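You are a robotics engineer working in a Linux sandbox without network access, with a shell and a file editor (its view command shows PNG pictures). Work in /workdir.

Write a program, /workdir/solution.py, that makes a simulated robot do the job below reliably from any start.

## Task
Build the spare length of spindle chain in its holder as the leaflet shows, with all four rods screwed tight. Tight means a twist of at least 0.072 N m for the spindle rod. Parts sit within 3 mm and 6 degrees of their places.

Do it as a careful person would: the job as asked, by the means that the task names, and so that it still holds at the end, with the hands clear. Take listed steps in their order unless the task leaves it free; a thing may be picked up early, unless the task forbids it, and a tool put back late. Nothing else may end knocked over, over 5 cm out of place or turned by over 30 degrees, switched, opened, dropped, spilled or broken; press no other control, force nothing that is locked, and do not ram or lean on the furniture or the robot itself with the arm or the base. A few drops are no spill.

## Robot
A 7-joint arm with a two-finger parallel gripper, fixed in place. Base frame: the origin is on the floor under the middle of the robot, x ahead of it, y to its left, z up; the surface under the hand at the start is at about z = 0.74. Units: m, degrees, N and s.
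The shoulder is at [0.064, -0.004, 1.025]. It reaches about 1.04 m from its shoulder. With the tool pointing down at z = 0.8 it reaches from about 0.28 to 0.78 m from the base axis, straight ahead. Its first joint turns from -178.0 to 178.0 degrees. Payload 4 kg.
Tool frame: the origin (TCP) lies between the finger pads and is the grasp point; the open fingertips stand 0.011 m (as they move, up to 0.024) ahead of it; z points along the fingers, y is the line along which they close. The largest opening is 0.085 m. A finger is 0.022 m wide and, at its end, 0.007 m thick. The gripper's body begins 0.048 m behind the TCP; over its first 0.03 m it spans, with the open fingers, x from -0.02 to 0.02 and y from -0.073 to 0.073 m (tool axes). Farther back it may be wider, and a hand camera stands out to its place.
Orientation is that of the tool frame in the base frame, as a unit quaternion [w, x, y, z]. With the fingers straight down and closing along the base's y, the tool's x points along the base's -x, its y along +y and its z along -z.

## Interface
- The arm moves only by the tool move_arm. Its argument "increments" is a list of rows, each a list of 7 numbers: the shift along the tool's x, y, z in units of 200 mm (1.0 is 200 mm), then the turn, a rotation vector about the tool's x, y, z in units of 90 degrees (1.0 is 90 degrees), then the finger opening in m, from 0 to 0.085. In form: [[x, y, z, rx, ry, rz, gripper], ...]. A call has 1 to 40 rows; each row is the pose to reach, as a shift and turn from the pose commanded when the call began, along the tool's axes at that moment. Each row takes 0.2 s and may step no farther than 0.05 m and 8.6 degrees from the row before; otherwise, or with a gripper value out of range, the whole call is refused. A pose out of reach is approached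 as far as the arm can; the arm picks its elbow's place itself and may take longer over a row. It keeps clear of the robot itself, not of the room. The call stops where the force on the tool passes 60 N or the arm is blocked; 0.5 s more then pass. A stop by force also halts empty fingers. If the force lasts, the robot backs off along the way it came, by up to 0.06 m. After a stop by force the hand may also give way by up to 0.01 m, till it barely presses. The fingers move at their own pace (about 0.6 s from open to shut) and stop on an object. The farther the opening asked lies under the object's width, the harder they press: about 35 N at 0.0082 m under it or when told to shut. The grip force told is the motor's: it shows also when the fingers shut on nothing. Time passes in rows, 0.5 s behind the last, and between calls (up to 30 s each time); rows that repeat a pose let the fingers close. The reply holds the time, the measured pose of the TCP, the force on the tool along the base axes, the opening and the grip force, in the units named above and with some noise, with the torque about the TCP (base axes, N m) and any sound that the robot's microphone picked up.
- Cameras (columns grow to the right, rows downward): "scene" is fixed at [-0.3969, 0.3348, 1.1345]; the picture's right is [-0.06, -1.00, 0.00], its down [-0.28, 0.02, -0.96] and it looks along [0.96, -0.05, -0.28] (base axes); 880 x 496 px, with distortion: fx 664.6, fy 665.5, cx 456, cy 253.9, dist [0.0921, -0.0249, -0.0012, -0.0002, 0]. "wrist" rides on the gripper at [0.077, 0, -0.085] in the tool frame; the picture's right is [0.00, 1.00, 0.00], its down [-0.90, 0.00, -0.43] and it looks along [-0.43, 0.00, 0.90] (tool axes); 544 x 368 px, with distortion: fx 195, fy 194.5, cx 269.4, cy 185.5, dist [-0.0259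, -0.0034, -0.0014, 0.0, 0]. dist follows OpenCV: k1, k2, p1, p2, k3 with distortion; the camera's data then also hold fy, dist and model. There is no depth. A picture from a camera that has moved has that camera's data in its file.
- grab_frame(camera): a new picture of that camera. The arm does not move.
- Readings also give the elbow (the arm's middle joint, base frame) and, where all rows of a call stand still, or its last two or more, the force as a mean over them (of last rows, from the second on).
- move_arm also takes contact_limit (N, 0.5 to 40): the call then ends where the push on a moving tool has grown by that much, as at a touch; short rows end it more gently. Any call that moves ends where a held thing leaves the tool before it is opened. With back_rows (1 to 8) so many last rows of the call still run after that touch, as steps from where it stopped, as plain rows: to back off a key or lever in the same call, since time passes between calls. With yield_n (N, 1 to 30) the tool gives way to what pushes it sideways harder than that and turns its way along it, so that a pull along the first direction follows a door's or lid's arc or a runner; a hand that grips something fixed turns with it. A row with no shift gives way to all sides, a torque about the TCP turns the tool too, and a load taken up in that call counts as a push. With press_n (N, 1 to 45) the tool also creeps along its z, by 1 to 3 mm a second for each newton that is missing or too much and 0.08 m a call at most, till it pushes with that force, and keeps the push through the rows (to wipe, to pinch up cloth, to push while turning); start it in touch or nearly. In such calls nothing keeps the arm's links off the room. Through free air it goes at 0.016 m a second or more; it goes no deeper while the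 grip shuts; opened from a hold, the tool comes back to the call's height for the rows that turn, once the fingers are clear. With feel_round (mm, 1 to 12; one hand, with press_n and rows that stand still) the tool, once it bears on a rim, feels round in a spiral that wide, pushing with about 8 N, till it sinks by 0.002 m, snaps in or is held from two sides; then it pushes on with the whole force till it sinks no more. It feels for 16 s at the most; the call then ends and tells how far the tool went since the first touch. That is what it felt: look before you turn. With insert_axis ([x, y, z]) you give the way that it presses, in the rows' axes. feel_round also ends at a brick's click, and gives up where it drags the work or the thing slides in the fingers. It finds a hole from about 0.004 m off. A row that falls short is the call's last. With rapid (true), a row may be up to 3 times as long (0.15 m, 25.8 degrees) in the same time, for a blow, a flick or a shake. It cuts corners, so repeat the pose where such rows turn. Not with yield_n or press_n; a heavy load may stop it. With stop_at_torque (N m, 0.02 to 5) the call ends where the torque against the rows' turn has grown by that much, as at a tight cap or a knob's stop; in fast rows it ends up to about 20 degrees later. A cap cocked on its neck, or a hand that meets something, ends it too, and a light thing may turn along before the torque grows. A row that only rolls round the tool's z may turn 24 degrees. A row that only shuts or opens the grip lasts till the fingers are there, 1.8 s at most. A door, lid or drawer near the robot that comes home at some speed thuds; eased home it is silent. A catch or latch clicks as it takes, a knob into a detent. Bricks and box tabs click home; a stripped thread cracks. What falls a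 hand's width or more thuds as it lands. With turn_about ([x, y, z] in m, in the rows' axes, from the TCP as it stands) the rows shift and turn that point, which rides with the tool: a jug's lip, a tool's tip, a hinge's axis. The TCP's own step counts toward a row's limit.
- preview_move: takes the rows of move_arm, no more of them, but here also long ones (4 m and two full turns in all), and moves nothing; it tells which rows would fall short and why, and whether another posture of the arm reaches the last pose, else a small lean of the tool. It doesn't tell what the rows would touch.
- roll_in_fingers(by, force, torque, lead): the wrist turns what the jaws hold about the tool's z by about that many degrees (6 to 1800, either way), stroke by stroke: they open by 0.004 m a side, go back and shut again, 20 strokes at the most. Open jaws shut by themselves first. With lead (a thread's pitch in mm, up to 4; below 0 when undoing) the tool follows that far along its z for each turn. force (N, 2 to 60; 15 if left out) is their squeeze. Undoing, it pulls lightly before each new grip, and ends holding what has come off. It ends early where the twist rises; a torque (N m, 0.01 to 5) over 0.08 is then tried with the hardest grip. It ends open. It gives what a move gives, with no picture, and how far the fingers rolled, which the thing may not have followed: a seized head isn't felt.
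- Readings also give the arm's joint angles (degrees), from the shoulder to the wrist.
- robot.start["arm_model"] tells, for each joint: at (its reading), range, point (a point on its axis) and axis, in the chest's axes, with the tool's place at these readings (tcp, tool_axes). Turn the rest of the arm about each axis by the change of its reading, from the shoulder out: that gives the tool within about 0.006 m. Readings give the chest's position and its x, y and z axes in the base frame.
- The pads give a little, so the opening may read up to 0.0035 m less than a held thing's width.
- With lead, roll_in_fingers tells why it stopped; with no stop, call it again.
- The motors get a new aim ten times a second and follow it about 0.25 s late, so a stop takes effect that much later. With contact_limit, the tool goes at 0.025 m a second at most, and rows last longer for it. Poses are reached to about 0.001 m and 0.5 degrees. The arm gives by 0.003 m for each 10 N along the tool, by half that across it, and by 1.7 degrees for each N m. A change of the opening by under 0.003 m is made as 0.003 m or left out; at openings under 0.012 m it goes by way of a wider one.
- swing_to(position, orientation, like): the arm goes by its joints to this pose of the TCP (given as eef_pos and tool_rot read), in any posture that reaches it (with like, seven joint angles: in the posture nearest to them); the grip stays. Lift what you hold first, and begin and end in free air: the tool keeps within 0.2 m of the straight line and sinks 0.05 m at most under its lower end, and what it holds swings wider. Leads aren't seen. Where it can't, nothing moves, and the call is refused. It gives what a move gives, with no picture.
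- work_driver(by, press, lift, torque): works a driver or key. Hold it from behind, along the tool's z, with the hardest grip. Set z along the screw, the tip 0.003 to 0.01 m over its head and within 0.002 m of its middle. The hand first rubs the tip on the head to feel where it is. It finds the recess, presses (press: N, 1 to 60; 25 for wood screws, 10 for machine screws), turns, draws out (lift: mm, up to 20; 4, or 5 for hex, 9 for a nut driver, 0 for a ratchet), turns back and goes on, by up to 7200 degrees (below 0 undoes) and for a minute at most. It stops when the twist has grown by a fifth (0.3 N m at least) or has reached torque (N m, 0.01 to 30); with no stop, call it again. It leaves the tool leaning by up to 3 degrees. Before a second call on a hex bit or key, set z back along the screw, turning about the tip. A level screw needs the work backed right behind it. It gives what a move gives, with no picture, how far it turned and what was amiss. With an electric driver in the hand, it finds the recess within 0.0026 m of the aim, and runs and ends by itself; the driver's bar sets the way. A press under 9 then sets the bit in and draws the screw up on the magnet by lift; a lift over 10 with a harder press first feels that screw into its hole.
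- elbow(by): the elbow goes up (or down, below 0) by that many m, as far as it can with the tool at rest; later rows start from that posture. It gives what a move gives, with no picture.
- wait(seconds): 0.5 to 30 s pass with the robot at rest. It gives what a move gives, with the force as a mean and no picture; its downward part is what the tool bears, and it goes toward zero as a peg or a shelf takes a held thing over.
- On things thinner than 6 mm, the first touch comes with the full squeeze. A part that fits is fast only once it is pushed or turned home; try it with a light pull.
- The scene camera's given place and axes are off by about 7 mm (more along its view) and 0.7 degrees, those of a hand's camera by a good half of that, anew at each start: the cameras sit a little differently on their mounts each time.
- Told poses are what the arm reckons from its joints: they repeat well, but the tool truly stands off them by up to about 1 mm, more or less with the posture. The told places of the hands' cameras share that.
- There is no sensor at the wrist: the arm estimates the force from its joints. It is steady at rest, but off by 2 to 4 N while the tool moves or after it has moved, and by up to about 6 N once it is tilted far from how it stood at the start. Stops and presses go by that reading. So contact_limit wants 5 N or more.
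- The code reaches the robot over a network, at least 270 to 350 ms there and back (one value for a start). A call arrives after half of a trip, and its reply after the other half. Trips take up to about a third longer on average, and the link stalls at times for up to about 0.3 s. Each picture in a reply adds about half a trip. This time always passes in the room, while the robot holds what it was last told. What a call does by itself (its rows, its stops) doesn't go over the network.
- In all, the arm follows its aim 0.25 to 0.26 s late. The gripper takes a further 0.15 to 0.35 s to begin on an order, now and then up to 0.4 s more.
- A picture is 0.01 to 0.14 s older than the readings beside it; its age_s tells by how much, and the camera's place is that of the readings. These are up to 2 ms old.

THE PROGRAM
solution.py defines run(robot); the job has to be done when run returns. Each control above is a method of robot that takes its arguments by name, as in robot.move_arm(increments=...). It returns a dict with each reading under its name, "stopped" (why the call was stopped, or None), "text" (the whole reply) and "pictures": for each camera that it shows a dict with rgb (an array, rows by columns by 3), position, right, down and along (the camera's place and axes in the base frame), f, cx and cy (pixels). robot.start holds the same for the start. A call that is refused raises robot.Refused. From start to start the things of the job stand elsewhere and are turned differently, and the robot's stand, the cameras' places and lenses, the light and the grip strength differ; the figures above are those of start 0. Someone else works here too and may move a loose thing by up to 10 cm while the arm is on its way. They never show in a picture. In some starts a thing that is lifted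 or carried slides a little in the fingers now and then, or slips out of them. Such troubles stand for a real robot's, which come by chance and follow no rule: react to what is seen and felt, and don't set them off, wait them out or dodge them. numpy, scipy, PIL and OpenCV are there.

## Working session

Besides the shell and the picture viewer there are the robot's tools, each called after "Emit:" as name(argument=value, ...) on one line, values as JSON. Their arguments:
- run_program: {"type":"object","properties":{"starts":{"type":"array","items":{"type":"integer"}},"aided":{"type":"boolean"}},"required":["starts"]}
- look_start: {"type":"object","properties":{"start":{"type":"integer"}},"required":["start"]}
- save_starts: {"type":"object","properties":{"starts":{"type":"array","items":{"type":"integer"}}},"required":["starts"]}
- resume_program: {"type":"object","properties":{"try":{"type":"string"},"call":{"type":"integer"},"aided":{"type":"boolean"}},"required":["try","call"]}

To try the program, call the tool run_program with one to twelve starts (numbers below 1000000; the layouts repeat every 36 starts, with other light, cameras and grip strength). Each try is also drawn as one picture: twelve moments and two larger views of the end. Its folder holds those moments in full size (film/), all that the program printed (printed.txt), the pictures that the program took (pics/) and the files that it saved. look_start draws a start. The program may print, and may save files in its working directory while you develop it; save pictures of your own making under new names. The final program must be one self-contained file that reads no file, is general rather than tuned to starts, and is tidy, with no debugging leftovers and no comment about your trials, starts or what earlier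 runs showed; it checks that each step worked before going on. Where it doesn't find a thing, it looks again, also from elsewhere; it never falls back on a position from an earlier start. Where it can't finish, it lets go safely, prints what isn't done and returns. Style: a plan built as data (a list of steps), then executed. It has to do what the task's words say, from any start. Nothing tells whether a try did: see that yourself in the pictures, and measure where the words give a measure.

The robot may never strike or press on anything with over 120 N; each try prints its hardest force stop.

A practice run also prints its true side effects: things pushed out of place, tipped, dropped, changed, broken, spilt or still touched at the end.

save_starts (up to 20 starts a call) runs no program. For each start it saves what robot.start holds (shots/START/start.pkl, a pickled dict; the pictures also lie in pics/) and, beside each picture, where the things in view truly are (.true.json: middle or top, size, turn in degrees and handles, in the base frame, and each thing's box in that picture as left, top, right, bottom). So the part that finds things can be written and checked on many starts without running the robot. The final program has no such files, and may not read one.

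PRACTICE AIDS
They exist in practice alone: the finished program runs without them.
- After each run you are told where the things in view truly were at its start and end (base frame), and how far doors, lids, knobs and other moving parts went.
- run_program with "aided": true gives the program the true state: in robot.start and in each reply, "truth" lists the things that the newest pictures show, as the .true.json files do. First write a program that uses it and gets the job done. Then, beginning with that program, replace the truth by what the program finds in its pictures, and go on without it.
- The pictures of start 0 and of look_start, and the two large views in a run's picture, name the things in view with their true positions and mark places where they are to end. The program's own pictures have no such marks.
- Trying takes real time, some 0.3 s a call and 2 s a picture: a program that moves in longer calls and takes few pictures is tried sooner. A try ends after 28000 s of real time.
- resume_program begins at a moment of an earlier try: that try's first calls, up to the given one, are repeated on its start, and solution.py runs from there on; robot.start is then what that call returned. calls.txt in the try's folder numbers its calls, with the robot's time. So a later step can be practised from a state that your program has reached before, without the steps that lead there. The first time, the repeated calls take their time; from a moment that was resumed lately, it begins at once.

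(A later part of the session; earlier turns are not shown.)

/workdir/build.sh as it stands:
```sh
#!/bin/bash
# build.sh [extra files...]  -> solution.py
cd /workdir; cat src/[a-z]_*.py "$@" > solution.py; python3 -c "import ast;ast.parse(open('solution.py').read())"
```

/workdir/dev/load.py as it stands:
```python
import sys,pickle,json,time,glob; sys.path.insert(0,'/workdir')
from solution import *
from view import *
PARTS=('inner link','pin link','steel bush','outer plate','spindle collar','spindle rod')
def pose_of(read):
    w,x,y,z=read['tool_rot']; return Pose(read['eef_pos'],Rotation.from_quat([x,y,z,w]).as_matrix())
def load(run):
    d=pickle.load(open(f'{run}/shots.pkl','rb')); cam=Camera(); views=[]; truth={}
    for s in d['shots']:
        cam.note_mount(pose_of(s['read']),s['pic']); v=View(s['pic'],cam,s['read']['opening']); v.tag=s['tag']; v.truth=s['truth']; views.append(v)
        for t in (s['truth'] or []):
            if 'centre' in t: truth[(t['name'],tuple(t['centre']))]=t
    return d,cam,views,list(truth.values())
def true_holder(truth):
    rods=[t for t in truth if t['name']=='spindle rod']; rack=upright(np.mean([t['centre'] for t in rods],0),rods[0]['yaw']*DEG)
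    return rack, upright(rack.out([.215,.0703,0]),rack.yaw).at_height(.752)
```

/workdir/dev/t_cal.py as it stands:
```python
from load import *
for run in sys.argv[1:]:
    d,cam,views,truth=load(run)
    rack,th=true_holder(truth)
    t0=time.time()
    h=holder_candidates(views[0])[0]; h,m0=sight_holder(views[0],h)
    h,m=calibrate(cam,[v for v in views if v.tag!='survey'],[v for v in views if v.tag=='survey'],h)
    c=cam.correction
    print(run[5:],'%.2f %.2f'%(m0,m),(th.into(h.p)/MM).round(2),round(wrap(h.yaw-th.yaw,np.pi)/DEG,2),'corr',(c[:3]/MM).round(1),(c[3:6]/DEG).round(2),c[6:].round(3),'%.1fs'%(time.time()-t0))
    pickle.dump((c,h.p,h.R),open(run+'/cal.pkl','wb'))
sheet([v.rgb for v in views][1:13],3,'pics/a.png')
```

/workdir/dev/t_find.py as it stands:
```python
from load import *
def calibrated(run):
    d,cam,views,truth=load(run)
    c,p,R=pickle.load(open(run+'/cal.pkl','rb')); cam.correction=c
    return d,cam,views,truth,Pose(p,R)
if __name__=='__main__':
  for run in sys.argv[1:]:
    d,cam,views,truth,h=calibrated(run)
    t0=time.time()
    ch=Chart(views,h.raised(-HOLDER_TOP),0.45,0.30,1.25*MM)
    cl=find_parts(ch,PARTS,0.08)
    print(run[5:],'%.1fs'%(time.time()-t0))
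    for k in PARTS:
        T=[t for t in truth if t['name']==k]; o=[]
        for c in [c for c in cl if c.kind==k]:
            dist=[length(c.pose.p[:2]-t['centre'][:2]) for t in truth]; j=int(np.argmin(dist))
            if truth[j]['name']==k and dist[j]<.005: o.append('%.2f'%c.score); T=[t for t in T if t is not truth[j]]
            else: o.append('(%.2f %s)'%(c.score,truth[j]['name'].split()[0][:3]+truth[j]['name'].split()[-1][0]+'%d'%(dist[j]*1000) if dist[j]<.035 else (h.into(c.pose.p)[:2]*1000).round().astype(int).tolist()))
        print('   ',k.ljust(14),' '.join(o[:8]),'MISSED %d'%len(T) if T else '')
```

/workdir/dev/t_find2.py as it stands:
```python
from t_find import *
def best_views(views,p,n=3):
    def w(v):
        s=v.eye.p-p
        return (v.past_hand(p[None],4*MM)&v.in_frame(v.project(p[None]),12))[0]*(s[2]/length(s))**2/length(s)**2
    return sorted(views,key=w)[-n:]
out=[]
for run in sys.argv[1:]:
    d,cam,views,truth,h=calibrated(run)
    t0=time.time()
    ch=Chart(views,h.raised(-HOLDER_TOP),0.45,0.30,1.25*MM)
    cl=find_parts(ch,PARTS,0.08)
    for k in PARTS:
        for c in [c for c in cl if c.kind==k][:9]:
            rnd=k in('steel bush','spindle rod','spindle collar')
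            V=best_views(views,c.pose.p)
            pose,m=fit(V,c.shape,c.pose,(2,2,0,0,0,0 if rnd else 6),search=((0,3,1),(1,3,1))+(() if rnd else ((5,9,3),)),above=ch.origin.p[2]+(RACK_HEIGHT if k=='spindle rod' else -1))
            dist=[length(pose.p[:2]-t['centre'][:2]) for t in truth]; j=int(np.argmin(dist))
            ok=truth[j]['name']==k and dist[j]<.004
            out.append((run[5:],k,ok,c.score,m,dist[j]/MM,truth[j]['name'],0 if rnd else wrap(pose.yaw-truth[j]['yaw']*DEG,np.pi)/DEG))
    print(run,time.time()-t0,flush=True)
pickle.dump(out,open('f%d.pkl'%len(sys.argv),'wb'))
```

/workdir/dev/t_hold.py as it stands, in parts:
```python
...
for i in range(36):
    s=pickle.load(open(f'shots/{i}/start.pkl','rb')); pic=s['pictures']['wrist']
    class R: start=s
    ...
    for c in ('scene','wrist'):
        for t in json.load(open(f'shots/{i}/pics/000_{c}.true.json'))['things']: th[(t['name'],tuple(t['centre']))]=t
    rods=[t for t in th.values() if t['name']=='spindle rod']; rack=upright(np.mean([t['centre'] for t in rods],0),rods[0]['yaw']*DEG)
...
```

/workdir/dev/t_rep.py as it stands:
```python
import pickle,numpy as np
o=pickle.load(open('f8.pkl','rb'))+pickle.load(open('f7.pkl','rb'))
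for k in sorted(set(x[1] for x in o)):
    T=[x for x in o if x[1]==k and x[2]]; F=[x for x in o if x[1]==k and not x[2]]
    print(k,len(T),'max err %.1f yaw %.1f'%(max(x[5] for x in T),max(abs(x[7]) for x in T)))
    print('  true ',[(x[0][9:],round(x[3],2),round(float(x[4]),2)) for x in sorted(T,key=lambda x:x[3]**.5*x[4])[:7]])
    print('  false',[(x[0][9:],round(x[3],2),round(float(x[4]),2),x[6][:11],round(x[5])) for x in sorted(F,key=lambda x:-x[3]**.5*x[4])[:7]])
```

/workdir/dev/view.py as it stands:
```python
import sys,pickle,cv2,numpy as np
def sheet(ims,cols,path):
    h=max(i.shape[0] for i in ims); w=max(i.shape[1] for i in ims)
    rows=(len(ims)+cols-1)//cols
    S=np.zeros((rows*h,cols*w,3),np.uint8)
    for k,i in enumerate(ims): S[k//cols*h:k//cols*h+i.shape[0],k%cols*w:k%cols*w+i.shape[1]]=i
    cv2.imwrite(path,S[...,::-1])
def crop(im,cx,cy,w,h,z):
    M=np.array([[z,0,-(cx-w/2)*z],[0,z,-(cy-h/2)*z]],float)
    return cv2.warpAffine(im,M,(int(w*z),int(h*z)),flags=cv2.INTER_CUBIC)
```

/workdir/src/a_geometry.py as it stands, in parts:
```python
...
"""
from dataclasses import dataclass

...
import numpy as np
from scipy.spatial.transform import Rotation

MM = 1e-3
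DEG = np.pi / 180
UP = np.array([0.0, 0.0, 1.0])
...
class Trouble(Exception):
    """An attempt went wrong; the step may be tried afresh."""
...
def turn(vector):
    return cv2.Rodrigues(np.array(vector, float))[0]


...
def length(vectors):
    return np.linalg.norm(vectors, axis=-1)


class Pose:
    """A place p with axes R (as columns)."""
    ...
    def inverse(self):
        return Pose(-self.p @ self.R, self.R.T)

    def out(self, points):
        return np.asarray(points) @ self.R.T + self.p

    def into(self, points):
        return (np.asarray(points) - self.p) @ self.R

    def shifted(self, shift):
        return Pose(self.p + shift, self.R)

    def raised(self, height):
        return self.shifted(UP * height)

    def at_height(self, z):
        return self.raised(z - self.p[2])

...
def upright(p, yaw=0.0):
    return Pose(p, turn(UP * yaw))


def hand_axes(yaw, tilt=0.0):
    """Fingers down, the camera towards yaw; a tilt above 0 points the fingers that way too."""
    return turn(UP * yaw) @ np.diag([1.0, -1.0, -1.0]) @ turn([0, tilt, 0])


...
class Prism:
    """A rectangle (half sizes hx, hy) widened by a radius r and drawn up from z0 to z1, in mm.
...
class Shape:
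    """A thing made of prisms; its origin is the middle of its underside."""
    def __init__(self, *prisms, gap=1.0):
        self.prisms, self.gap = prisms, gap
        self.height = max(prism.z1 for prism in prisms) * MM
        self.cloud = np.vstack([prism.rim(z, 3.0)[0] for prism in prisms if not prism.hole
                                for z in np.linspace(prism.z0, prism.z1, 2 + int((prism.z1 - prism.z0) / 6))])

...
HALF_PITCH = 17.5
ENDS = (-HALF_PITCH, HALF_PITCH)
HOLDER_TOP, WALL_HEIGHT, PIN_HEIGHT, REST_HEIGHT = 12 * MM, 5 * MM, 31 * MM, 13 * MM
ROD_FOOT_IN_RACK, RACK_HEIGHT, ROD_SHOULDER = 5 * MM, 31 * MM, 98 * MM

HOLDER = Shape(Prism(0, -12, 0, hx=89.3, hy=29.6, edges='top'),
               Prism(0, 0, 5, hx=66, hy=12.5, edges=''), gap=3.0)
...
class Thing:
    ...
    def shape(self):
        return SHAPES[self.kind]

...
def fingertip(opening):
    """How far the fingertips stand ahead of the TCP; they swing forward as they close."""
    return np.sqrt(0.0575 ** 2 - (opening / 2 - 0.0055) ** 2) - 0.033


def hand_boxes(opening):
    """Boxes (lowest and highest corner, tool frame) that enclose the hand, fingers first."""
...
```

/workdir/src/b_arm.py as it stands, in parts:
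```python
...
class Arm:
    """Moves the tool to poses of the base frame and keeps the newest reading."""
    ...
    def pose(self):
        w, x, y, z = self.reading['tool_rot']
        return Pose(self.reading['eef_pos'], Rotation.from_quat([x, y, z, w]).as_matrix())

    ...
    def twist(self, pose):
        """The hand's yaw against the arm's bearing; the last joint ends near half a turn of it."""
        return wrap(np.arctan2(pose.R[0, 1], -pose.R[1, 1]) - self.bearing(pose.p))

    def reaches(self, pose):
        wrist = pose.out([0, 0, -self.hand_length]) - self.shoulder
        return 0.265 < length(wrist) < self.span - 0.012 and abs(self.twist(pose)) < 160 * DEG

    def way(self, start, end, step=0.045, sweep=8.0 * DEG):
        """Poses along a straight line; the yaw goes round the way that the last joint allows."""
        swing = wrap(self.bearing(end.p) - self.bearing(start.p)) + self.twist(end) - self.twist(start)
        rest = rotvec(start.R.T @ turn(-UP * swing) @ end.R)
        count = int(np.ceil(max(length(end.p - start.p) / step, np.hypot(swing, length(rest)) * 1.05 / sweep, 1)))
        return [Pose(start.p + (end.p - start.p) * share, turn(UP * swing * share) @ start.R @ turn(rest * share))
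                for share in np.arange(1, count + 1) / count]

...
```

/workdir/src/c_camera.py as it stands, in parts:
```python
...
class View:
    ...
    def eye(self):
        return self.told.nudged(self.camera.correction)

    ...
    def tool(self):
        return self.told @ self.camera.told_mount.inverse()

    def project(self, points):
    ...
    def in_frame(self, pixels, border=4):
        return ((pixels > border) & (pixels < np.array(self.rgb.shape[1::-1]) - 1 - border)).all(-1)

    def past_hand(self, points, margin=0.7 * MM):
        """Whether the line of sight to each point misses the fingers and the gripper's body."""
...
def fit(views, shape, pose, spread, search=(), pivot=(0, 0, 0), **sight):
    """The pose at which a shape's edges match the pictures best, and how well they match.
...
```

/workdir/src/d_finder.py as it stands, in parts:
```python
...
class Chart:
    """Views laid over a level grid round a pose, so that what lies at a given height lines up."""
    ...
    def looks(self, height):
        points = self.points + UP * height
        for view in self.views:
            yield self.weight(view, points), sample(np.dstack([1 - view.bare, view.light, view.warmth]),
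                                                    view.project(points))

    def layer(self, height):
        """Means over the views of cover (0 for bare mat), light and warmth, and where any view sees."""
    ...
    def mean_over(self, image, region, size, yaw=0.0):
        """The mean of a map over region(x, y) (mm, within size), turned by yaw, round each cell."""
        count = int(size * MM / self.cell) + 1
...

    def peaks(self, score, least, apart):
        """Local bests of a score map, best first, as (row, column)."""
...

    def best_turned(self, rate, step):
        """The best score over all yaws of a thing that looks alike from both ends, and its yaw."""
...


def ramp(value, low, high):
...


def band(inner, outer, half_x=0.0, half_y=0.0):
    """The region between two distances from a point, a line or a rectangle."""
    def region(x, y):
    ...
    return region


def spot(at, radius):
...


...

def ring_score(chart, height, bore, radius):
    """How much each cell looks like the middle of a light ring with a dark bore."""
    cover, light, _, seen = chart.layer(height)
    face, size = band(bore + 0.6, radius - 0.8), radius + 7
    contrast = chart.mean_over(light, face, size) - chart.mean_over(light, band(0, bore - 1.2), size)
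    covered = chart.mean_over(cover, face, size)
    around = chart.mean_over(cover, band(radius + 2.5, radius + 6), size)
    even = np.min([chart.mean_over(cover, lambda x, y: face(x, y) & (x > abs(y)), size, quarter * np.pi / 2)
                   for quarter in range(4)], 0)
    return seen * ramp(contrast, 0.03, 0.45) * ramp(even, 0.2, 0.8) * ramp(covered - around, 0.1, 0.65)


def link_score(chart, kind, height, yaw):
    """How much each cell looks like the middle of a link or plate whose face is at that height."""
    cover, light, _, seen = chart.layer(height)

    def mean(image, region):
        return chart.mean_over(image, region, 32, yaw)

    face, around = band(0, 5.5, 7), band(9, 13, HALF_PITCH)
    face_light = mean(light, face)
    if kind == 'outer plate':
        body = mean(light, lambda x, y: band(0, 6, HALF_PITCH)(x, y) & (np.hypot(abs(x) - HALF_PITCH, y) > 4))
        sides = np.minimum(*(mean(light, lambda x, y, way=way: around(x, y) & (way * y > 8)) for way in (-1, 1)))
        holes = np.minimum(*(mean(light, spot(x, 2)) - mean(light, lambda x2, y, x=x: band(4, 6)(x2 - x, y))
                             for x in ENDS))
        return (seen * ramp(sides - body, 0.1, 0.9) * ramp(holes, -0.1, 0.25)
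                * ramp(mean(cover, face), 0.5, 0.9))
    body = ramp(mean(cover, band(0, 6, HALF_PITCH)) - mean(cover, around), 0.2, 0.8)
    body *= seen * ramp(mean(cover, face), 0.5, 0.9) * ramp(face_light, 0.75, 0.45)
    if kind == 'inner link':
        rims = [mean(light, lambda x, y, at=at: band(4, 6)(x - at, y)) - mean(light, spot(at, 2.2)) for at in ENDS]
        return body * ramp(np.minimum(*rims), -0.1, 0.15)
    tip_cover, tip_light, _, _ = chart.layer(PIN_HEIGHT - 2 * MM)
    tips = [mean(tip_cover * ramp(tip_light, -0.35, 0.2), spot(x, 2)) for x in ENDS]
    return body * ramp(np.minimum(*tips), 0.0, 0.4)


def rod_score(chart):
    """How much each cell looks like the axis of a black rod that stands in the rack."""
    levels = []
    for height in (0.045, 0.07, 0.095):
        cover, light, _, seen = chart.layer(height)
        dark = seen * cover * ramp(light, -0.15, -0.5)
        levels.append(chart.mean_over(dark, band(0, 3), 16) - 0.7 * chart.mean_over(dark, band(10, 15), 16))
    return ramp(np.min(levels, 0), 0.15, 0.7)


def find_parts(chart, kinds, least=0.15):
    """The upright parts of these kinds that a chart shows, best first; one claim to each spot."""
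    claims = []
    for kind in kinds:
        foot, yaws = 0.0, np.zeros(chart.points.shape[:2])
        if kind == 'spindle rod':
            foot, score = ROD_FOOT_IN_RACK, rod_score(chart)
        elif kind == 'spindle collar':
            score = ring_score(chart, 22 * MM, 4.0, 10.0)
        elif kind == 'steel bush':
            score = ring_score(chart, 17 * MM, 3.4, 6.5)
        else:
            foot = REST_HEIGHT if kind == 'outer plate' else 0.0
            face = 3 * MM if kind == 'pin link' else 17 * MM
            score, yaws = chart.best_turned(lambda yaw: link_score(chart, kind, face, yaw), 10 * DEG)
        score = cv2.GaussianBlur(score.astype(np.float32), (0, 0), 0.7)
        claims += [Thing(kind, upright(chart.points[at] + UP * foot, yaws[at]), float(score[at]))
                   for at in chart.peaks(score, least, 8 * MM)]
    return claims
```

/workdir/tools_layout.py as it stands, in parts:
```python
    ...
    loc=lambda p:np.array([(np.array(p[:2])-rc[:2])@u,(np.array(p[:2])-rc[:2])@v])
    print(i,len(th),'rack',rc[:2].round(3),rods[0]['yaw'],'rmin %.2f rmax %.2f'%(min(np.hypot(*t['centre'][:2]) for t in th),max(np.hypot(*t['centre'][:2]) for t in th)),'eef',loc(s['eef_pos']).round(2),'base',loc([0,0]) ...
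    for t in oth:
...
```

```bash
cd /workdir && python3 - <<'E'
p='src/d_finder.py'; s=open(p).read()
old=s[s.index("        holes = np.minimum(*(mean(light, spot"):s.index("    body = ramp(mean(cover, band(0, 6")]
new='''        holes = np.mean([mean(light, spot(x, 2)) for x in ENDS], 0) - body
        return seen * ramp(sides - body, 0.1, 0.8) * ramp(holes, -0.1, 0.25) * ramp(mean(cover, face), 0.5, 0.9)
'''
s=s.replace(old,new)
old=s[s.index("def ring_score"):s.index("def link_score")]
new='''def ring_score(chart, height, bore, radius):
    """How much each cell looks like the middle of a light ring with a dark bore, standing free."""
    cover, light, _, seen = chart.layer(height)
    face, around, size = band(bore + 0.6, radius - 0.8), band(radius + 2.5, radius + 6), radius + 7

    def quarters(region):
        return [chart.mean_over(cover, lambda x, y: region(x, y) & (x > abs(y)), size, quarter * np.pi / 2)
                for quarter in range(4)]

    contrast = chart.mean_over(light, face, size) - chart.mean_over(light, band(0, bore - 1.2), size)
    outside = quarters(around)
    return (seen * ramp(contrast, 0.03, 0.45) * ramp(np.min(quarters(face), 0), 0.2, 0.8)
            * ramp(chart.mean_over(cover, face, size) - np.mean(outside, 0), 0.1, 0.65)
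            * ramp(np.max(outside, 0), 1.2, 0.5))


'''
s=s.replace(old,new)
s=s.replace("""        score = cv2.GaussianBlur(score.astype(np.float32), (0, 0), 0.7)
""","""        score = cv2.GaussianBlur((score * on_mat).astype(np.float32), (0, 0), 0.7)
""")
s=s.replace("""    claims = []
    for kind in kinds:""","""    cover, _, _, seen = chart.layer(3 * MM)
    on_mat = ramp(chart.mean_over(seen * (1 - cover), band(0, 70), 70), 0.1, 0.35)
    claims = []
    for kind in kinds:""")
open(p,'w').write(s)
E
./build.sh; cd dev; R=(runs/01[12]_start*); (python3 t_find2.py ${R[@]:0:7} & python3 t_find2.py ${R[@]:7:6}; wait) | tail -1; python3 t_rep.py
```

```text
runs/012_start21 12.807295083999634
inner link 13 max err 1.9 yaw 0.8
  true  [('2', 0.38, 0.73), ('8', 0.86, 0.6), ('3', 0.99, 0.63), ('21', 0.96, 0.67), ('10', 0.93, 0.69), ('5', 0.99, 0.69), ('33', 0.97, 0.72)]
  false [('13', 0.58, 0.5, 'pin link', 1), ('10', 0.5, 0.42, 'pin link', 0), ('2', 0.47, 0.41, 'pin link', 0), ('17', 0.26, 0.45, 'pin link', 0), ('1', 0.34, 0.39, 'pin link', 0), ('15', 0.41, 0.32, 'pin link', 4), ('5', 0.29, 0.36, 'sample cove', 29)]
outer plate 24 max err 3.1 yaw 89.8
  true  [('21', 0.39, 0.38), ('5', 0.46, 0.37), ('8', 0.33, 0.81), ('17', 0.36, 0.86), ('10', 0.33, 0.92), ('33', 0.36, 0.88), ('15', 0.47, 0.77)]
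  false [('2', 0.94, 0.5, 'pin link', 121), ('13', 0.48, 0.62, 'outer plate', 6), ('2', 0.61, 0.47, 'outer plate', 9), ('3', 0.42, 0.55, 'outer plate', 7), ('1', 0.5, 0.5, 'outer plate', 9), ('10', 0.51, 0.49, 'outer plate', 10), ('13', 0.65, 0.43, 'spindle col', 96)]
pin link 26 max err 2.1 yaw 1.6
  true  [('22', 0.63, 0.72), ('33', 0.75, 0.7), ('5', 0.99, 0.62), ('15', 0.99, 0.64), ('5', 0.87, 0.72), ('8', 1.0, 0.69), ('8', 1.0, 0.69)]
  false [('33', 0.68, 0.64, 'inner link', 3), ('13', 0.49, 0.54, 'outer plate', 21), ('33', 0.5, 0.52, 'outer plate', 17), ('15', 0.5, 0.52, 'outer plate', 19), ('33', 0.49, 0.52, 'outer plate', 21), ('2', 0.51, 0.49, 'outer plate', 19), ('22', 0.5, 0.49, 'outer plate', 17)]
spindle collar 52 max err 2.3 yaw 0.0
  true  [('13', 0.18, 0.81), ('21', 0.47, 0.71), ('33', 0.69, 0.67), ('10', 0.55, 0.76), ('15', 0.95, 0.58), ('2', 0.52, 0.86), ('15', 0.98, 0.63)]
  false [('33', 0.18, 0.39, 'inner link', 16), ('17', 0.14, 0.37, 'inner link', 12), ('13', 0.14, 0.36, 'inner link', 17), ('5', 0.14, 0.36, 'inner link', 18), ('17', 0.1, 0.4, 'inner link', 16), ('1', 0.26, 0.24, 'inner link', 15), ('13', 0.13, 0.32, 'inner link', 11)]
spindle rod 52 max err 2.3 yaw 0.0
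  true  [('13', 1.0, 0.49), ('1', 1.0, 0.5), ('13', 1.0, 0.52), ('28', 1.0, 0.53), ('2', 1.0, 0.53), ('2', 1.0, 0.56), ('17', 1.0, 0.57)]
  false [('5', 0.75, 0.51, 'spindle col', 114), ('13', 0.77, 0.41, 'spindle col', 208), ('15', 0.75, 0.39, 'pin link', 140), ('1', 0.73, 0.4, 'steel bush', 180), ('28', 0.74, 0.39, 'spindle col', 178), ('17', 0.81, 0.36, 'spindle col', 141), ('3', 0.7, 0.37, 'pin link', 176)]
steel bush 26 max err 2.1 yaw 0.0
  true  [('5', 0.83, 0.63), ('5', 0.96, 0.69), ('15', 0.94, 0.7), ('10', 0.94, 0.71), ('33', 0.92, 0.73), ('8', 0.94, 0.75), ('15', 0.86, 0.8)]
  false [('17', 0.6, 0.73, 'inner link', 17), ('1', 0.62, 0.59, 'inner link', 18), ('3', 0.78, 0.51, 'inner link', 16), ('1', 0.76, 0.48, 'inner link', 18), ('21', 0.53, 0.57, 'inner link', 18), ('13', 0.38, 0.66, 'inner link', 18), ('5', 0.59, 0.51, 'inner link', 19)]
```

```bash
cd /workdir && python3 - <<'E'
p='src/d_finder.py'; s=open(p).read()
old=s[s.index("def ring_score"):s.index("def rod_score")]
new='''def ring_score(chart, height, bore, radius):
    """How much each cell looks like the middle of a light ring with a dark bore."""
    cover, light, _, seen = chart.layer(height)
    face, size = band(bore + 0.6, radius - 0.8), radius + 7
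    contrast = chart.mean_over(light, face, size) - chart.mean_over(light, band(0, bore - 1.2), size)
    covered = chart.mean_over(cover, face, size)
    around = chart.mean_over(cover, band(radius + 2.5, radius + 6), size)
    even = np.min([chart.mean_over(cover, lambda x, y: face(x, y) & (x > abs(y)), size, quarter * np.pi / 2)
                   for quarter in range(4)], 0)
    return seen * ramp(contrast, 0.03, 0.45) * ramp(even, 0.2, 0.8) * ramp(covered - around, 0.1, 0.65)


def plate_score(chart, yaw):
    """How much each cell looks like the middle of a dark, cool plate on a lighter, warmer rest."""
    cover, light, warmth, seen = chart.layer(REST_HEIGHT + 3 * MM)

    def mean(image, region):
        return chart.mean_over(image, region, 32, yaw)

    def contrast(image, inner, half_x):
        sides = [mean(image, lambda x, y: (abs(x) < half_x) & (abs(y - at) < 2)) for at in (-11, 11)]
        return np.minimum(*sides) - mean(image, inner)

    holes = np.mean([mean(light, spot(x, 2)) for x in ENDS], 0) - mean(light, band(0, 5, 7))
    return (seen * ramp(contrast(light, band(0, 6, HALF_PITCH), 24), 0.1, 0.8) * ramp(holes, -0.2, 0.2)
            * ramp(contrast(warmth, band(0, 5, 7), 12), 0.02, 0.25) * ramp(mean(cover, band(9, 13, 7)), 0.4, 0.8))


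def link_score(chart, kind, yaw):
    """How much each cell looks like the middle of a link that stands on the mat."""
    cover, light, _, seen = chart.layer(3 * MM if kind == 'pin link' else 17 * MM)

    def mean(image, region):
        return chart.mean_over(image, region, 32, yaw)

    face = band(0, 5.5, 7)
    body = ramp(mean(cover, band(0, 6, HALF_PITCH)) - mean(cover, band(9, 13, HALF_PITCH)), 0.2, 0.8)
    body *= seen * ramp(mean(cover, face), 0.5, 0.9) * ramp(mean(light, face), 0.75, 0.45)
    if kind == 'inner link':
        rims = [mean(light, lambda x, y: band(4, 6)(x - at, y)) - mean(light, spot(at, 2.2)) for at in ENDS]
        return body * ramp(np.minimum(*rims), -0.1, 0.15)
    tip_cover, tip_light, _, _ = chart.layer(PIN_HEIGHT - 2 * MM)
    tips = [mean(tip_cover * ramp(tip_light, -0.35, 0.2), spot(x, 2)) for x in ENDS]
    return body * ramp(np.minimum(*tips), 0.0, 0.4)


'''
s=s.replace(old,new)
old=s[s.index("        else:\n            foot = REST"):s.index("        score = cv2.GaussianBlur((score")]
new='''        elif kind == 'outer plate':
            foot, (score, yaws) = REST_HEIGHT, chart.best_turned(lambda yaw: plate_score(chart, yaw), 10 * DEG)
        else:
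            score, yaws = chart.best_turned(lambda yaw: link_score(chart, kind, yaw), 10 * DEG)
'''
s=s.replace(old,new)
open(p,'w').write(s)
E
./build.sh; cd dev; R=(runs/01[12]_start*); (python3 t_find2.py ${R[@]:0:7} & python3 t_find2.py ${R[@]:7:6}; wait) | tail -1; python3 t_rep.py | grep -A2 "^outer"
```

```text
runs/012_start21 12.776012659072876
outer plate 26 max err 1.8 yaw 0.5
  true  [('28', 0.34, 0.85), ('15', 0.47, 0.81), ('8', 0.47, 0.81), ('17', 0.46, 0.86), ('3', 0.48, 0.85), ('15', 0.58, 0.77), ('5', 0.48, 0.85)]
  false [('2', 0.75, 0.34, 'pin link', 122), ('2', 0.26, 0.33, 'pin link', 174), ('2', 0.27, 0.29, 'spindle rod', 18), ('13', 0.33, 0.25, 'spindle rod', 14), ('13', 0.16, 0.35, 'spindle col', 249), ('3', 0.26, 0.28, 'spindle rod', 24), ('2', 0.13, 0.39, 'inner link', 183)]
```

```bash
cd /workdir && python3 - <<'E'
p='src/d_finder.py'; s=open(p).read()
old=s[s.index("def find_parts"):]
new='''def upright_claims(chart, kind):
    """The spots of a chart that look most like an upright part of this kind."""
    foot, yaws = 0.0, np.zeros(chart.points.shape[:2])
    if kind == 'spindle rod':
        foot, score = ROD_FOOT_IN_RACK, rod_score(chart)
    elif kind == 'spindle collar':
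        score = ring_score(chart, 22 * MM, 4.0, 10.0)
    elif kind == 'steel bush':
        score = ring_score(chart, 17 * MM, 3.4, 6.5)
    elif kind == 'outer plate':
        foot, (score, yaws) = REST_HEIGHT, chart.best_turned(lambda yaw: plate_score(chart, yaw), 10 * DEG)
    else:
        score, yaws = chart.best_turned(lambda yaw: link_score(chart, kind, yaw), 10 * DEG)
    cover, _, _, seen = chart.layer(3 * MM)
    on_mat = ramp(chart.mean_over(seen * (1 - cover), band(0, 70), 70), 0.1, 0.35)
    score = cv2.GaussianBlur((score * on_mat).astype(np.float32), (0, 0), 0.7)
    return [Thing(kind, upright(chart.points[at] + UP * foot, yaws[at]), float(score[at]))
            for at in chart.peaks(score, 0.15, 8 * MM)[:9]]


def best_views(views, point, count=3):
    def worth(view):
        sight = view.eye.p - point
        seen = view.past_hand(point, 4 * MM) and view.in_frame(view.project(point), 12)
        return seen * sight[2] ** 2 / length(sight) ** 4
    return sorted(views, key=worth)[-count:]


def measure(views, thing, far):
    """Fit a thing that stands within far (mm) of where it is thought to; returns the match."""
    turns = not thing.shape.round
    in_rack = thing.kind == 'spindle rod'
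    thing.pose, match = fit(views, thing.shape, thing.pose, (far, far, 0, 0, 0, 6 * turns),
                            search=((0, far, 0.75), (1, far, 0.75), (5, 9, 3))[:2 + turns],
                            above=thing.pose.p[2] + RACK_HEIGHT - ROD_FOOT_IN_RACK if in_rack else -np.inf)
    return match


def footprint_gap(points, cloud):
    """The level distance from each point to the nearest point of a cloud."""
    return cKDTree(cloud[:, :2]).query(points[..., :2])[0]


def find_parts(chart, holder, wanted):
    """Up to the wanted number of upright parts of each kind; the best claim to a spot wins."""
    claims = []
    for kind in wanted:
        for thing in upright_claims(chart, kind):
            match = measure(best_views(chart.views, thing.pose.p), thing, 3)
            thing.score = np.sqrt(thing.score) * match * (0.7 if kind == 'steel bush' else 1)
            if match > 0.45 and (abs(holder.into(thing.pose.p)[:2]) > HOLDER_HALF).any():
                claims.append(thing)
    parts = []
    for thing in sorted(claims, key=lambda thing: -thing.score):
        if (sum(part.kind == thing.kind for part in parts) < wanted[thing.kind]
                and all(footprint_gap(thing.cloud, part.cloud).min() > 3 * MM for part in parts)):
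            parts.append(thing)
    return parts


'''
s=s.replace(old,new)
open(p,'w').write(s)
p='src/a_geometry.py'; s=open(p).read()
s=s.replace("from scipy.spatial.transform","from scipy.spatial import cKDTree\nfrom scipy.spatial.transform")
s=s.replace("        self.height = max(prism.z1 for prism in prisms) * MM\n","        self.round = not any(prism.x or prism.hx for prism in prisms)\n")
s=s.replace("HOLDER = Shape(","HOLDER_HALF = np.array([90, 30]) * MM\n\nHOLDER = Shape(").replace("98 * MM\n\nHOLDER_HALF","98 * MM\nHOLDER_HALF")
s=s.replace("from dataclasses import dataclass","from collections import Counter\nfrom dataclasses import dataclass")
open(p,'w').write(s)
E
cat > src/e_bench.py <<'E'
# ---------------------------------------------------------------- keeping clear of things

AMPLE = 12 * MM


def box_gap(points, boxes):
    """The least distance between points and boxes; below 0 where a point lies inside one."""
    if not len(points):
        return np.inf
    excess = np.maximum(boxes[:, 0] - points[:, None], points[:, None] - boxes[:, 1])
    return (length(np.maximum(excess, 0)) + np.minimum(excess.max(-1), 0)).min()


class Bench:
    """What stands on the bench: the holder, the loose and the built parts, and all else."""

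    def __init__(self, holder):
        self.holder = holder
        self.surface = holder.raised(-HOLDER_TOP)
        self.loose, self.built, self.scenery = [], [], np.zeros((0, 3))

    def take_stock(self, views, wanted):
        self.loose = find_parts(Chart(views, self.surface, 0.5, 0.32, 1.25 * MM), self.holder, wanted)
        self.scenery = self.carve(Chart(views, self.surface, 0.6, 0.45, 4 * MM))

    def carve(self, chart):
        """Points on what is neither mat nor a known thing, less all that a view sees mat through.

        Narrow patches are taken for low things such as the rack, wide ones for steep slopes
        such as the leaflet; what lies under the plates is no higher than they are.
        """
        def see_through(height):
            return np.any([(weight > 0.003) & (values[..., 0] < 0.3) for weight, values in chart.looks(height)], 0)

        mat = cv2.morphologyEx(see_through(0).astype(np.uint8), cv2.MORPH_OPEN, np.ones((2, 2), np.uint8))
        solid = cv2.fillConvexPoly(np.zeros_like(mat), cv2.convexHull(cv2.findNonZero(mat)), 1) > mat
        solid &= (abs(self.holder.into(chart.points)[..., :2]) > HOLDER_HALF + 7 * MM).any(-1)
        ceiling = np.maximum(0.035, 2.5 * chart.cell * cv2.distanceTransform(solid.astype(np.uint8), cv2.DIST_L2, 3))
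        for thing in self.loose:
            gap = footprint_gap(chart.points, thing.cloud)
            if thing.kind == 'outer plate':
                ceiling[gap < 0.04] = REST_HEIGHT
            elif thing.kind != 'spindle rod':
                solid &= gap > 9 * MM
        points = []
        for height in np.r_[4, 12, 20, 28, 34:220:10] * MM:
            solid = solid & (ceiling >= height) & ~see_through(height)
            core = cv2.erode(solid.astype(np.uint8), np.ones((3, 3), np.uint8)) > 0
            points.append(chart.points[solid & ~core] + UP * height)
        return np.vstack(points)

    def obstacles(self, but=None):
        clouds = [thing.cloud for thing in self.loose + self.built if thing is not but]
        return np.vstack([self.scenery, self.holder.out(HOLDER.cloud), *clouds])


def clearance(obstacles, tool, opening, load=None):
    """How near the hand and its load (a Thing in the tool frame) come to the obstacles."""
    points = tool.into(obstacles)
    gap = box_gap(points[(length(points[:, :2]) < 0.125) & (points[:, 2] < 0.045)], hand_boxes(opening))
    if load:
        cloud, points = load.shape.cloud, load.pose.into(points)
        gap = min(gap, box_gap(points[length(points[:, :2]) < 0.05], np.array([[cloud.min(0), cloud.max(0)]])))
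    return min(gap, AMPLE)


def route(arm, obstacles, goal, load=None):
    """Waypoints up, across and down to a goal: the lowest way that is clear, else the clearest."""
    start, ways = arm.aim, []
    aside = np.cross(UP, goal.p - start.p)
    aside /= length(aside) + 1e-9
    for rise in np.arange(0, 0.2, 0.02):
        level = max(start.p[2], goal.p[2]) + rise
        first, last = start.at_height(level), goal.at_height(level)
        straight = arm.way(first, last)
        for offset in (0, 0.07, -0.07):
            middle = straight[len(straight) // 2].shifted(aside * offset)
            points = [first, middle, last] if offset else [first, last]
            poses = [pose for a, b in zip(points, points[1:]) for pose in arm.way(a, b, 0.015)]
            if all(map(arm.within_span, poses)):
                gap = min(clearance(obstacles, pose, max(arm.opening, arm.grip), load) for pose in poses)
                if gap >= AMPLE:
                    return points + [goal]
                ways.append((gap - 0.01 * rise, points + [goal]))
    gap, points = max(ways, key=lambda way: way[0], default=(-1, None))
    if gap < 0:
        raise Trouble('there is no clear way')
    return points


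E
python3 - <<'E'
p='/workdir/src/b_arm.py'; s=open(p).read()
old=s[s.index("    def reaches("):s.index("    def way(")]
new='''    def within_span(self, pose):
        return 0.265 < length(pose.out([0, 0, -self.hand_length]) - self.shoulder) < self.span - 0.012

    def reaches(self, pose):
        return self.within_span(pose) and abs(self.twist(pose)) < 155 * DEG

'''
s=s.replace(old,new)
open(p,'w').write(s)
E
./build.sh; cd dev; cat > t_bench.py <<'E'
from t_find import *
WANT=Counter({'pin link':2,'inner link':1,'steel bush':2,'outer plate':2,'spindle rod':4,'spindle collar':4})
ims=[]
for run in sys.argv[2:]:
    d,cam,views,truth,h=calibrated(run)
    t0=time.time(); b=Bench(h); b.take_stock(views,WANT)
    bad=[t.kind for t in b.loose if min(length(t.pose.p[:2]-u['centre'][:2]) for u in truth if u['name']==t.kind)>.004]
    print(run,len(b.loose),bad,len(b.scenery),'%.1f'%(time.time()-t0),flush=True)
    pickle.dump(b,open(run+'/bench.pkl','wb'))
    im=np.zeros((400,560,3),np.uint8)
    P=b.obstacles(); P=P[np.argsort(P[:,2])]; L=b.surface.into(P)
    if h.R[:,1]@h.p<0: L=L*[-1,-1,1]
    for x,y,z in L: cv2.circle(im,(int(280+x*500),int(220-y*500)),1,[int(c) for c in cv2.applyColorMap(np.uint8([[min(255,40+z*1500)]]),cv2.COLORMAP_JET)[0,0][::-1]],-1)
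    ims.append(im)
sheet(ims,3,'pics/%s.png'%sys.argv[1])
E
R=(runs/01[12]_start*); (python3 t_bench.py b ${R[@]:0:7} & python3 t_bench.py a ${R[@]:7:6}; wait)
```

```text
runs/012_start22 15 [] 17717 22.3
runs/011_start1 15 [] 16444 22.9
runs/012_start10 15 [] 16153 21.4
runs/012_start28 15 [] 16115 21.8
runs/012_start13 15 [] 16357 21.9
runs/012_start3 15 [] 16808 21.6
runs/012_start15 15 [] 16096 21.8
runs/012_start33 15 [] 17147 22.0
runs/012_start17 15 [] 16755 23.3
runs/012_start5 15 [] 16807 23.4
runs/012_start2 15 [] 16831 21.5
runs/012_start8 15 [] 18105 21.7
runs/012_start21 15 [] 16156 20.5
```

View /workdir/pics/a.png

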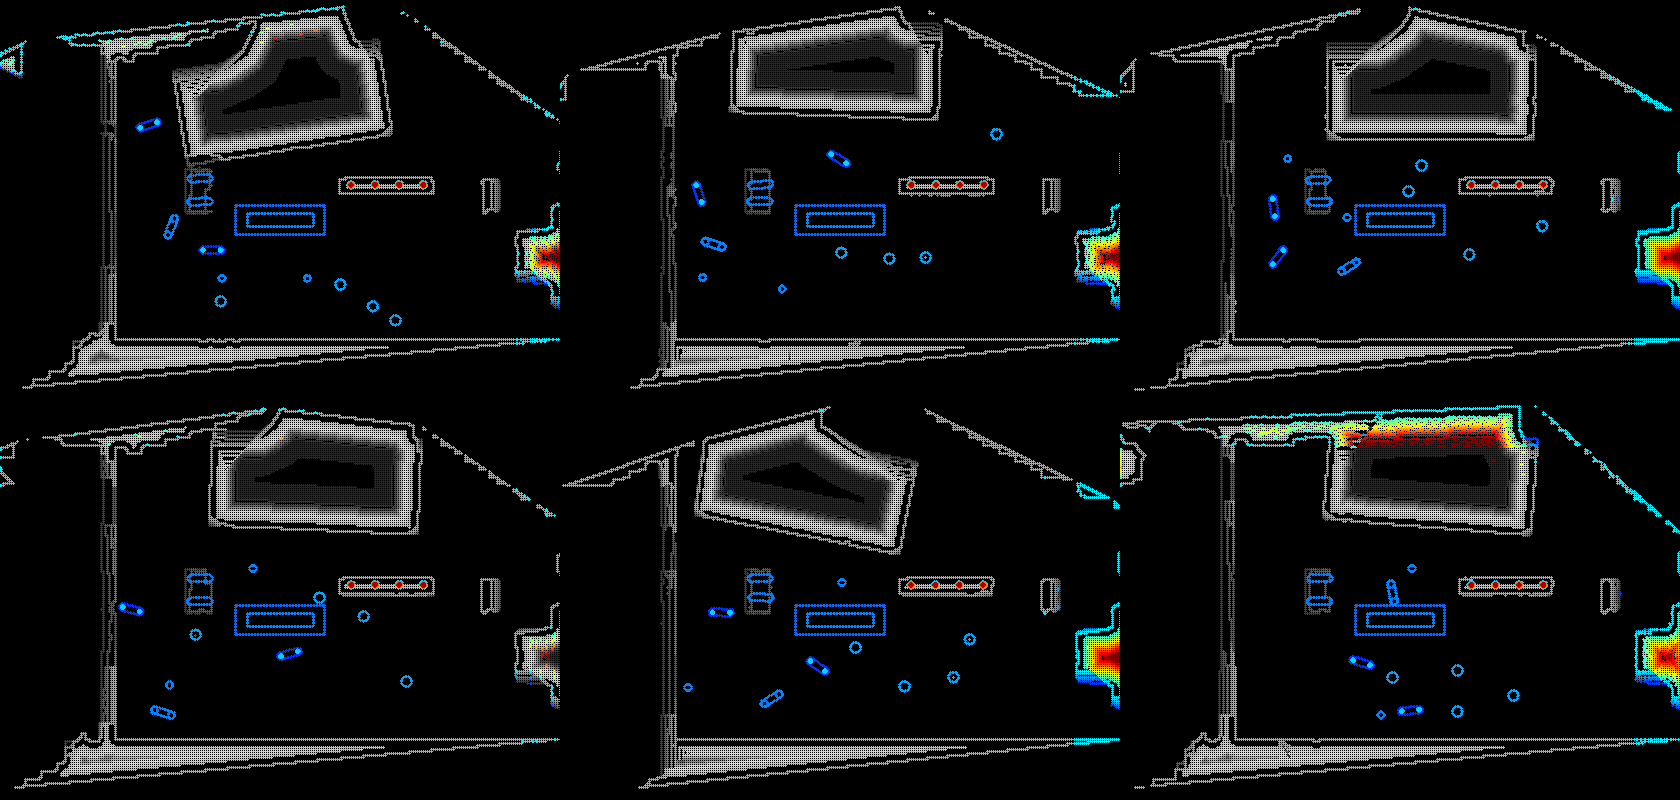

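```bash
cd /workdir
cat > src/f_grasp.py <<'E'
# ---------------------------------------------------------------- choosing a grasp

@dataclass(frozen=True)
class Grip:
    """A way to hold a part, in mm: its width there and where the fingertips lie on it."""
    width: float
    height: float
    lengthwise: bool = False
    aside: float = 0.0

    def held(self, tilt):
        """The part's pose in the tool frame."""
        axes = hand_axes(np.pi / 2 * self.lengthwise, tilt)
        lowest = max(self.height, 1.5 + 11 * np.sin(abs(tilt))) if self.height > 0 else self.height
        tips = turn(UP * np.pi / 2 * self.lengthwise) @ [self.aside, 0, lowest] * MM
        return Pose(tips - axes[:, 2] * fingertip(self.width * MM), axes).inverse()


GRIPS = {
    'pin link': (Grip(41, 10, True), Grip(41, 15, True)),
    'inner link': (Grip(14, 1.5), Grip(14, 1.5, aside=8), Grip(14, 1.5, aside=-8), Grip(49, 1.5, True)),
    'steel bush': (Grip(13, 6), Grip(13, 6, aside=5), Grip(13, 6, aside=-5)),
    'outer plate': (Grip(49, -5, True),),
    'spindle rod': (Grip(6, 102, True),),
    'spindle collar': (Grip(20, 8), Grip(20, 14), Grip(20, 8, aside=5), Grip(20, 8, aside=-5)),
}
TILTS = np.array([0, 10, 18, 25, 32, -10, -20]) * DEG
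LOOK_HEIGHT = 45 * MM


@dataclass
class Grasp:
    thing: Thing
    grip: Grip
    held: Pose
    spin: float
    opening: float
    merit: float

    @property
    def tool(self):
        return self.thing.pose @ upright((0, 0, 0), self.spin) @ self.held.inverse()


def best_grasp(arm, bench, thing):
    """The plainest grasp that the arm reaches with room for the open hand, or None."""
    obstacles = bench.obstacles(but=thing)
    obstacles = obstacles[(length(obstacles - thing.pose.p) < 0.25)
                          & (obstacles[:, 2] > thing.pose.p[2] + 1 * MM)]
    options = []
    for rank, grip in enumerate(GRIPS[thing.kind]):
        for tilt in TILTS:
            for spin in np.arange(0, 360, 15 if thing.shape.round else 180) * DEG:
                for play in (5 * MM, 3 * MM):
                    grasp = Grasp(thing, grip, grip.held(tilt), spin, grip.width * MM + 2 * play, 0.0)
                    tool = grasp.tool
                    grasp.merit = (play - 5 * MM) * 1.5 - (3 * (rank > 0) + 0.15 * abs(tilt) / DEG
                                                           + 0.01 * abs(arm.twist(tool)) / DEG) * MM
                    if arm.reaches(tool) and arm.reaches(tool.raised(LOOK_HEIGHT + 15 * MM)):
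                        options.append(grasp)
    best = None
    for grasp in sorted(options, key=lambda grasp: -grasp.merit):
        if best and grasp.merit + AMPLE <= best.merit:
            break
        room = clearance(obstacles, grasp.tool, grasp.opening)
        grasp.merit += room + 2 * min(room - 2 * MM, 0)
        if not best or grasp.merit > best.merit:
            best = grasp
    return best


E
./build.sh; cd dev; cat > t_grasp.py <<'E'
from t_find import *
B=[pickle.load(open(r+'/bench.pkl','rb')) for r in sorted(glob.glob('runs/01[12]_start*'))]
for i in range(36):
    s=pickle.load(open(f'shots/{i}/start.pkl','rb'))
    class R: start=s
    arm=Arm(R); th={}
    for c in ('scene','wrist'):
        for t in json.load(open(f'shots/{i}/pics/000_{c}.true.json'))['things']: th[(t['name'],tuple(t['centre']))]=t
    th=[t for t in th.values() if t['name'] in PARTS]
    rack,h=true_holder(th)
    if rack.p@rack.R[:,1]>0: pass
    own=glob.glob(f'runs/01[12]_start{i}/bench.pkl')
    if own: b=pickle.load(open(own[0],'rb'))
    else:
        b=Bench(h); b.loose=[Thing(t['name'],upright([*t['centre'][:2],t['foot_top_z'][0]],t['yaw']*DEG)) for t in th]
        b.scenery=rack.at_height(.74).out(Shape(Prism(0,0,31,hx=93,hy=14)).cloud)
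    o=[];t0=time.time()
    for k in ('pin link','inner link','steel bush','outer plate','spindle rod','spindle collar'):
        while any(t.kind==k for t in b.loose):
            G=[best_grasp(arm,b,t) for t in b.loose if t.kind==k]
            if None in G: o.append(k+' UNREACHABLE'); b.loose=[t for t in b.loose if t.kind!=k]; break
            g=max(G,key=lambda g:g.merit-0.01*length(g.thing.pose.p-h.p)); 
            ob=b.obstacles(but=g.thing); room=clearance(ob[ob[:,2]>g.thing.pose.p[2]+MM],g.tool,g.opening)
            tilt=round(np.arcsin(g.tool.R[2,0])/DEG)
            if room<5*MM or tilt or GRIPS[k].index(g.grip): o.append('%s:g%d t%d r%.0f'%(k.split()[1][:3] if k[0]=='s' else k[:3],GRIPS[k].index(g.grip),tilt,room/MM))
            b.loose.remove(g.thing)
            if k=='spindle rod': b.built.append(Thing(k,h@Pose([(len(b.built)-1.5)*.035,0,.023])))
    print(i,'own' if own else '','r%.2f'%length(h.p[:2]),' | '.join(o),'%.0fs'%(time.time()-t0),flush=True)
E
python3 t_grasp.py
```

```text
0  r0.55 col:g0 t-10 r12 2s
1 own r0.55  2s
2 own r0.49 inn:g1 t-10 r-0 | col:g1 t-20 r2 14s
3 own r0.60 bus:g1 t0 r10 | rod:g0 t10 r12 | rod:g0 t10 r12 | col:g0 t-10 r12 2s
4  r0.51 col:g0 t-10 r12 | col:g2 t-20 r11 | col:g2 t-20 r8 20s
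5 own r0.54 col:g0 t32 r11 7s
6  r0.66 rod:g0 t10 r12 | rod:g0 t10 r12 | rod:g0 t18 r12 | rod:g0 t18 r12 | col:g0 t-10 r12 2s
7  r0.59 pin:g1 t0 r5 2s
8 own r0.50  2s
9  r0.59 pin:g0 t18 r12 | col:g0 t10 r12 | col:g3 t32 r11 9s
10 own r0.55  2s
11  r0.54 pin:g0 t10 r12 | inn:g3 t32 r2 | col:g0 t10 r12 2s
12  r0.54 bus:g0 t10 r12 1s
13 own r0.60 pin:g0 t0 r2 | bus:g2 t0 r5 | rod:g0 t10 r12 | rod:g0 t10 r12 | col:g0 t-10 r12 | col:g2 t0 r12 4s
14  r0.64 pin:g0 t18 r12 | inn:g0 t10 r12 | bus:g2 t0 r11 | rod:g0 t10 r12 | col:g0 t32 r12 4s
15 own r0.54 col:g0 t-10 r7 7s
16  r0.65 inn:g2 t0 r11 | rod:g0 t10 r12 | rod:g0 t10 r12 | rod:g0 t10 r12 | rod:g0 t18 r12 | col:g0 t-10 r12 | col:g0 t-10 r11 | col:g0 t25 r12 | col:g3 t32 r4 14s
17 own r0.65 inn:g0 t-10 r11 | rod:g0 t10 r12 | rod:g0 t10 r12 | rod:g0 t10 r12 | rod:g0 t18 r12 | col:g0 t18 r12 1s
18  r0.64 rod:g0 t10 r12 | rod:g0 t10 r12 | col:g0 t32 r12 | col:g0 t18 r12 | col:g1 t-10 r4 12s
19  r0.65 rod:g0 t10 r12 | rod:g0 t10 r12 | rod:g0 t10 r12 | rod:g0 t18 r12 | col:g0 t18 r12 1s
20  r0.54  1s
21 own r0.49 col:g1 t-20 r4 12s
22 own r0.61 pin:g0 t10 r12 | out:g0 t18 r12 | rod:g0 t10 r12 | rod:g0 t10 r12 | rod:g0 t10 r12 1s
23  r0.65 rod:g0 t10 r12 | rod:g0 t10 r12 | rod:g0 t10 r12 | rod:g0 t18 r12 1s
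24  r0.59 inn:g0 t0 r0 2s
25  r0.59 pin:g1 t0 r5 | pin:g1 t0 r5 | inn:g2 t25 r11 | col:g0 t-10 r6 10s
26  r0.59 rod:g0 t10 r12 | col:g0 t10 r12 2s
27  r0.65 rod:g0 t10 r12 | rod:g0 t10 r12 | rod:g0 t10 r12 | rod:g0 t18 r12 2s
28 own r0.59 rod:g0 t10 r12 | col:g0 t-10 r12 | col:g0 t18 r12 2s
29  r0.55 col:g0 t-10 r12 2s
30  r0.65 rod:g0 t10 r12 | rod:g0 t10 r12 | rod:g0 t10 r12 | rod:g0 t18 r12 2s
31  r0.54 col:g0 t-10 r8 6s
32  r0.55 col:g0 t-10 r12 | col:g0 t18 r12 2s
33 own r0.61 pin:g1 t0 r1 | inn:g0 t-10 r12 | rod:g0 t10 r12 | rod:g0 t10 r12 | rod:g0 t10 r12 | col:g2 t-10 r8 11s
34  r0.58 pin:g0 t0 r2 | inn:g0 t10 r12 1s
35  r0.59 rod:g0 t10 r12 | col:g0 t-10 r12 | col:g2 t-10 r9 10s
```

```bash
cd /workdir/dev && python3 - <<'E'
s=open('t_grasp.py').read()
s=s.replace("for i in range(36):","ims=[]\nfor i in (2,24,11,13,33,34,21,16):")
s=s.replace("            b.loose.remove(g.thing)","""            if room<4.5*MM:
                im=np.zeros((330,330,3),np.uint8); F=upright(g.thing.pose.p,h.yaw); P=b.obstacles(); P=P[np.argsort(P[:,2])]
                for x,y,z in F.into(P): cv2.circle(im,(int(165+x*1500),int(165-y*1500)),1,[int(c) for c in cv2.applyColorMap(np.uint8([[min(255,40+max(z,0)*3000)]]),cv2.COLORMAP_JET)[0,0][::-1]],-1)
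                for lo,hi in hand_boxes(g.opening):
                    C=np.array([[x,y,z] for x in (lo[0],hi[0]) for y in (lo[1],hi[1]) for z in (lo[2],hi[2])]); Q=F.into(g.tool.out(C))
                    if Q[:,2].min()<.17: cv2.polylines(im,[cv2.convexHull((np.c_[165+Q[:,0]*1500,165-Q[:,1]*1500]).astype(np.int32))],True,(255,255,255) if Q[:,2].min()<.03 else (90,90,90))
                cv2.putText(im,'%d %s'%(i,o[-1]),(5,15),0,.5,(255,255,0)); ims.append(im)
            b.loose.remove(g.thing)""")
s+="sheet(ims,5,'pics/a.png')\n"
open('t_grasp2.py','w').write(s)
E
python3 t_grasp2.py >/dev/null
```

```text
(no output)
```

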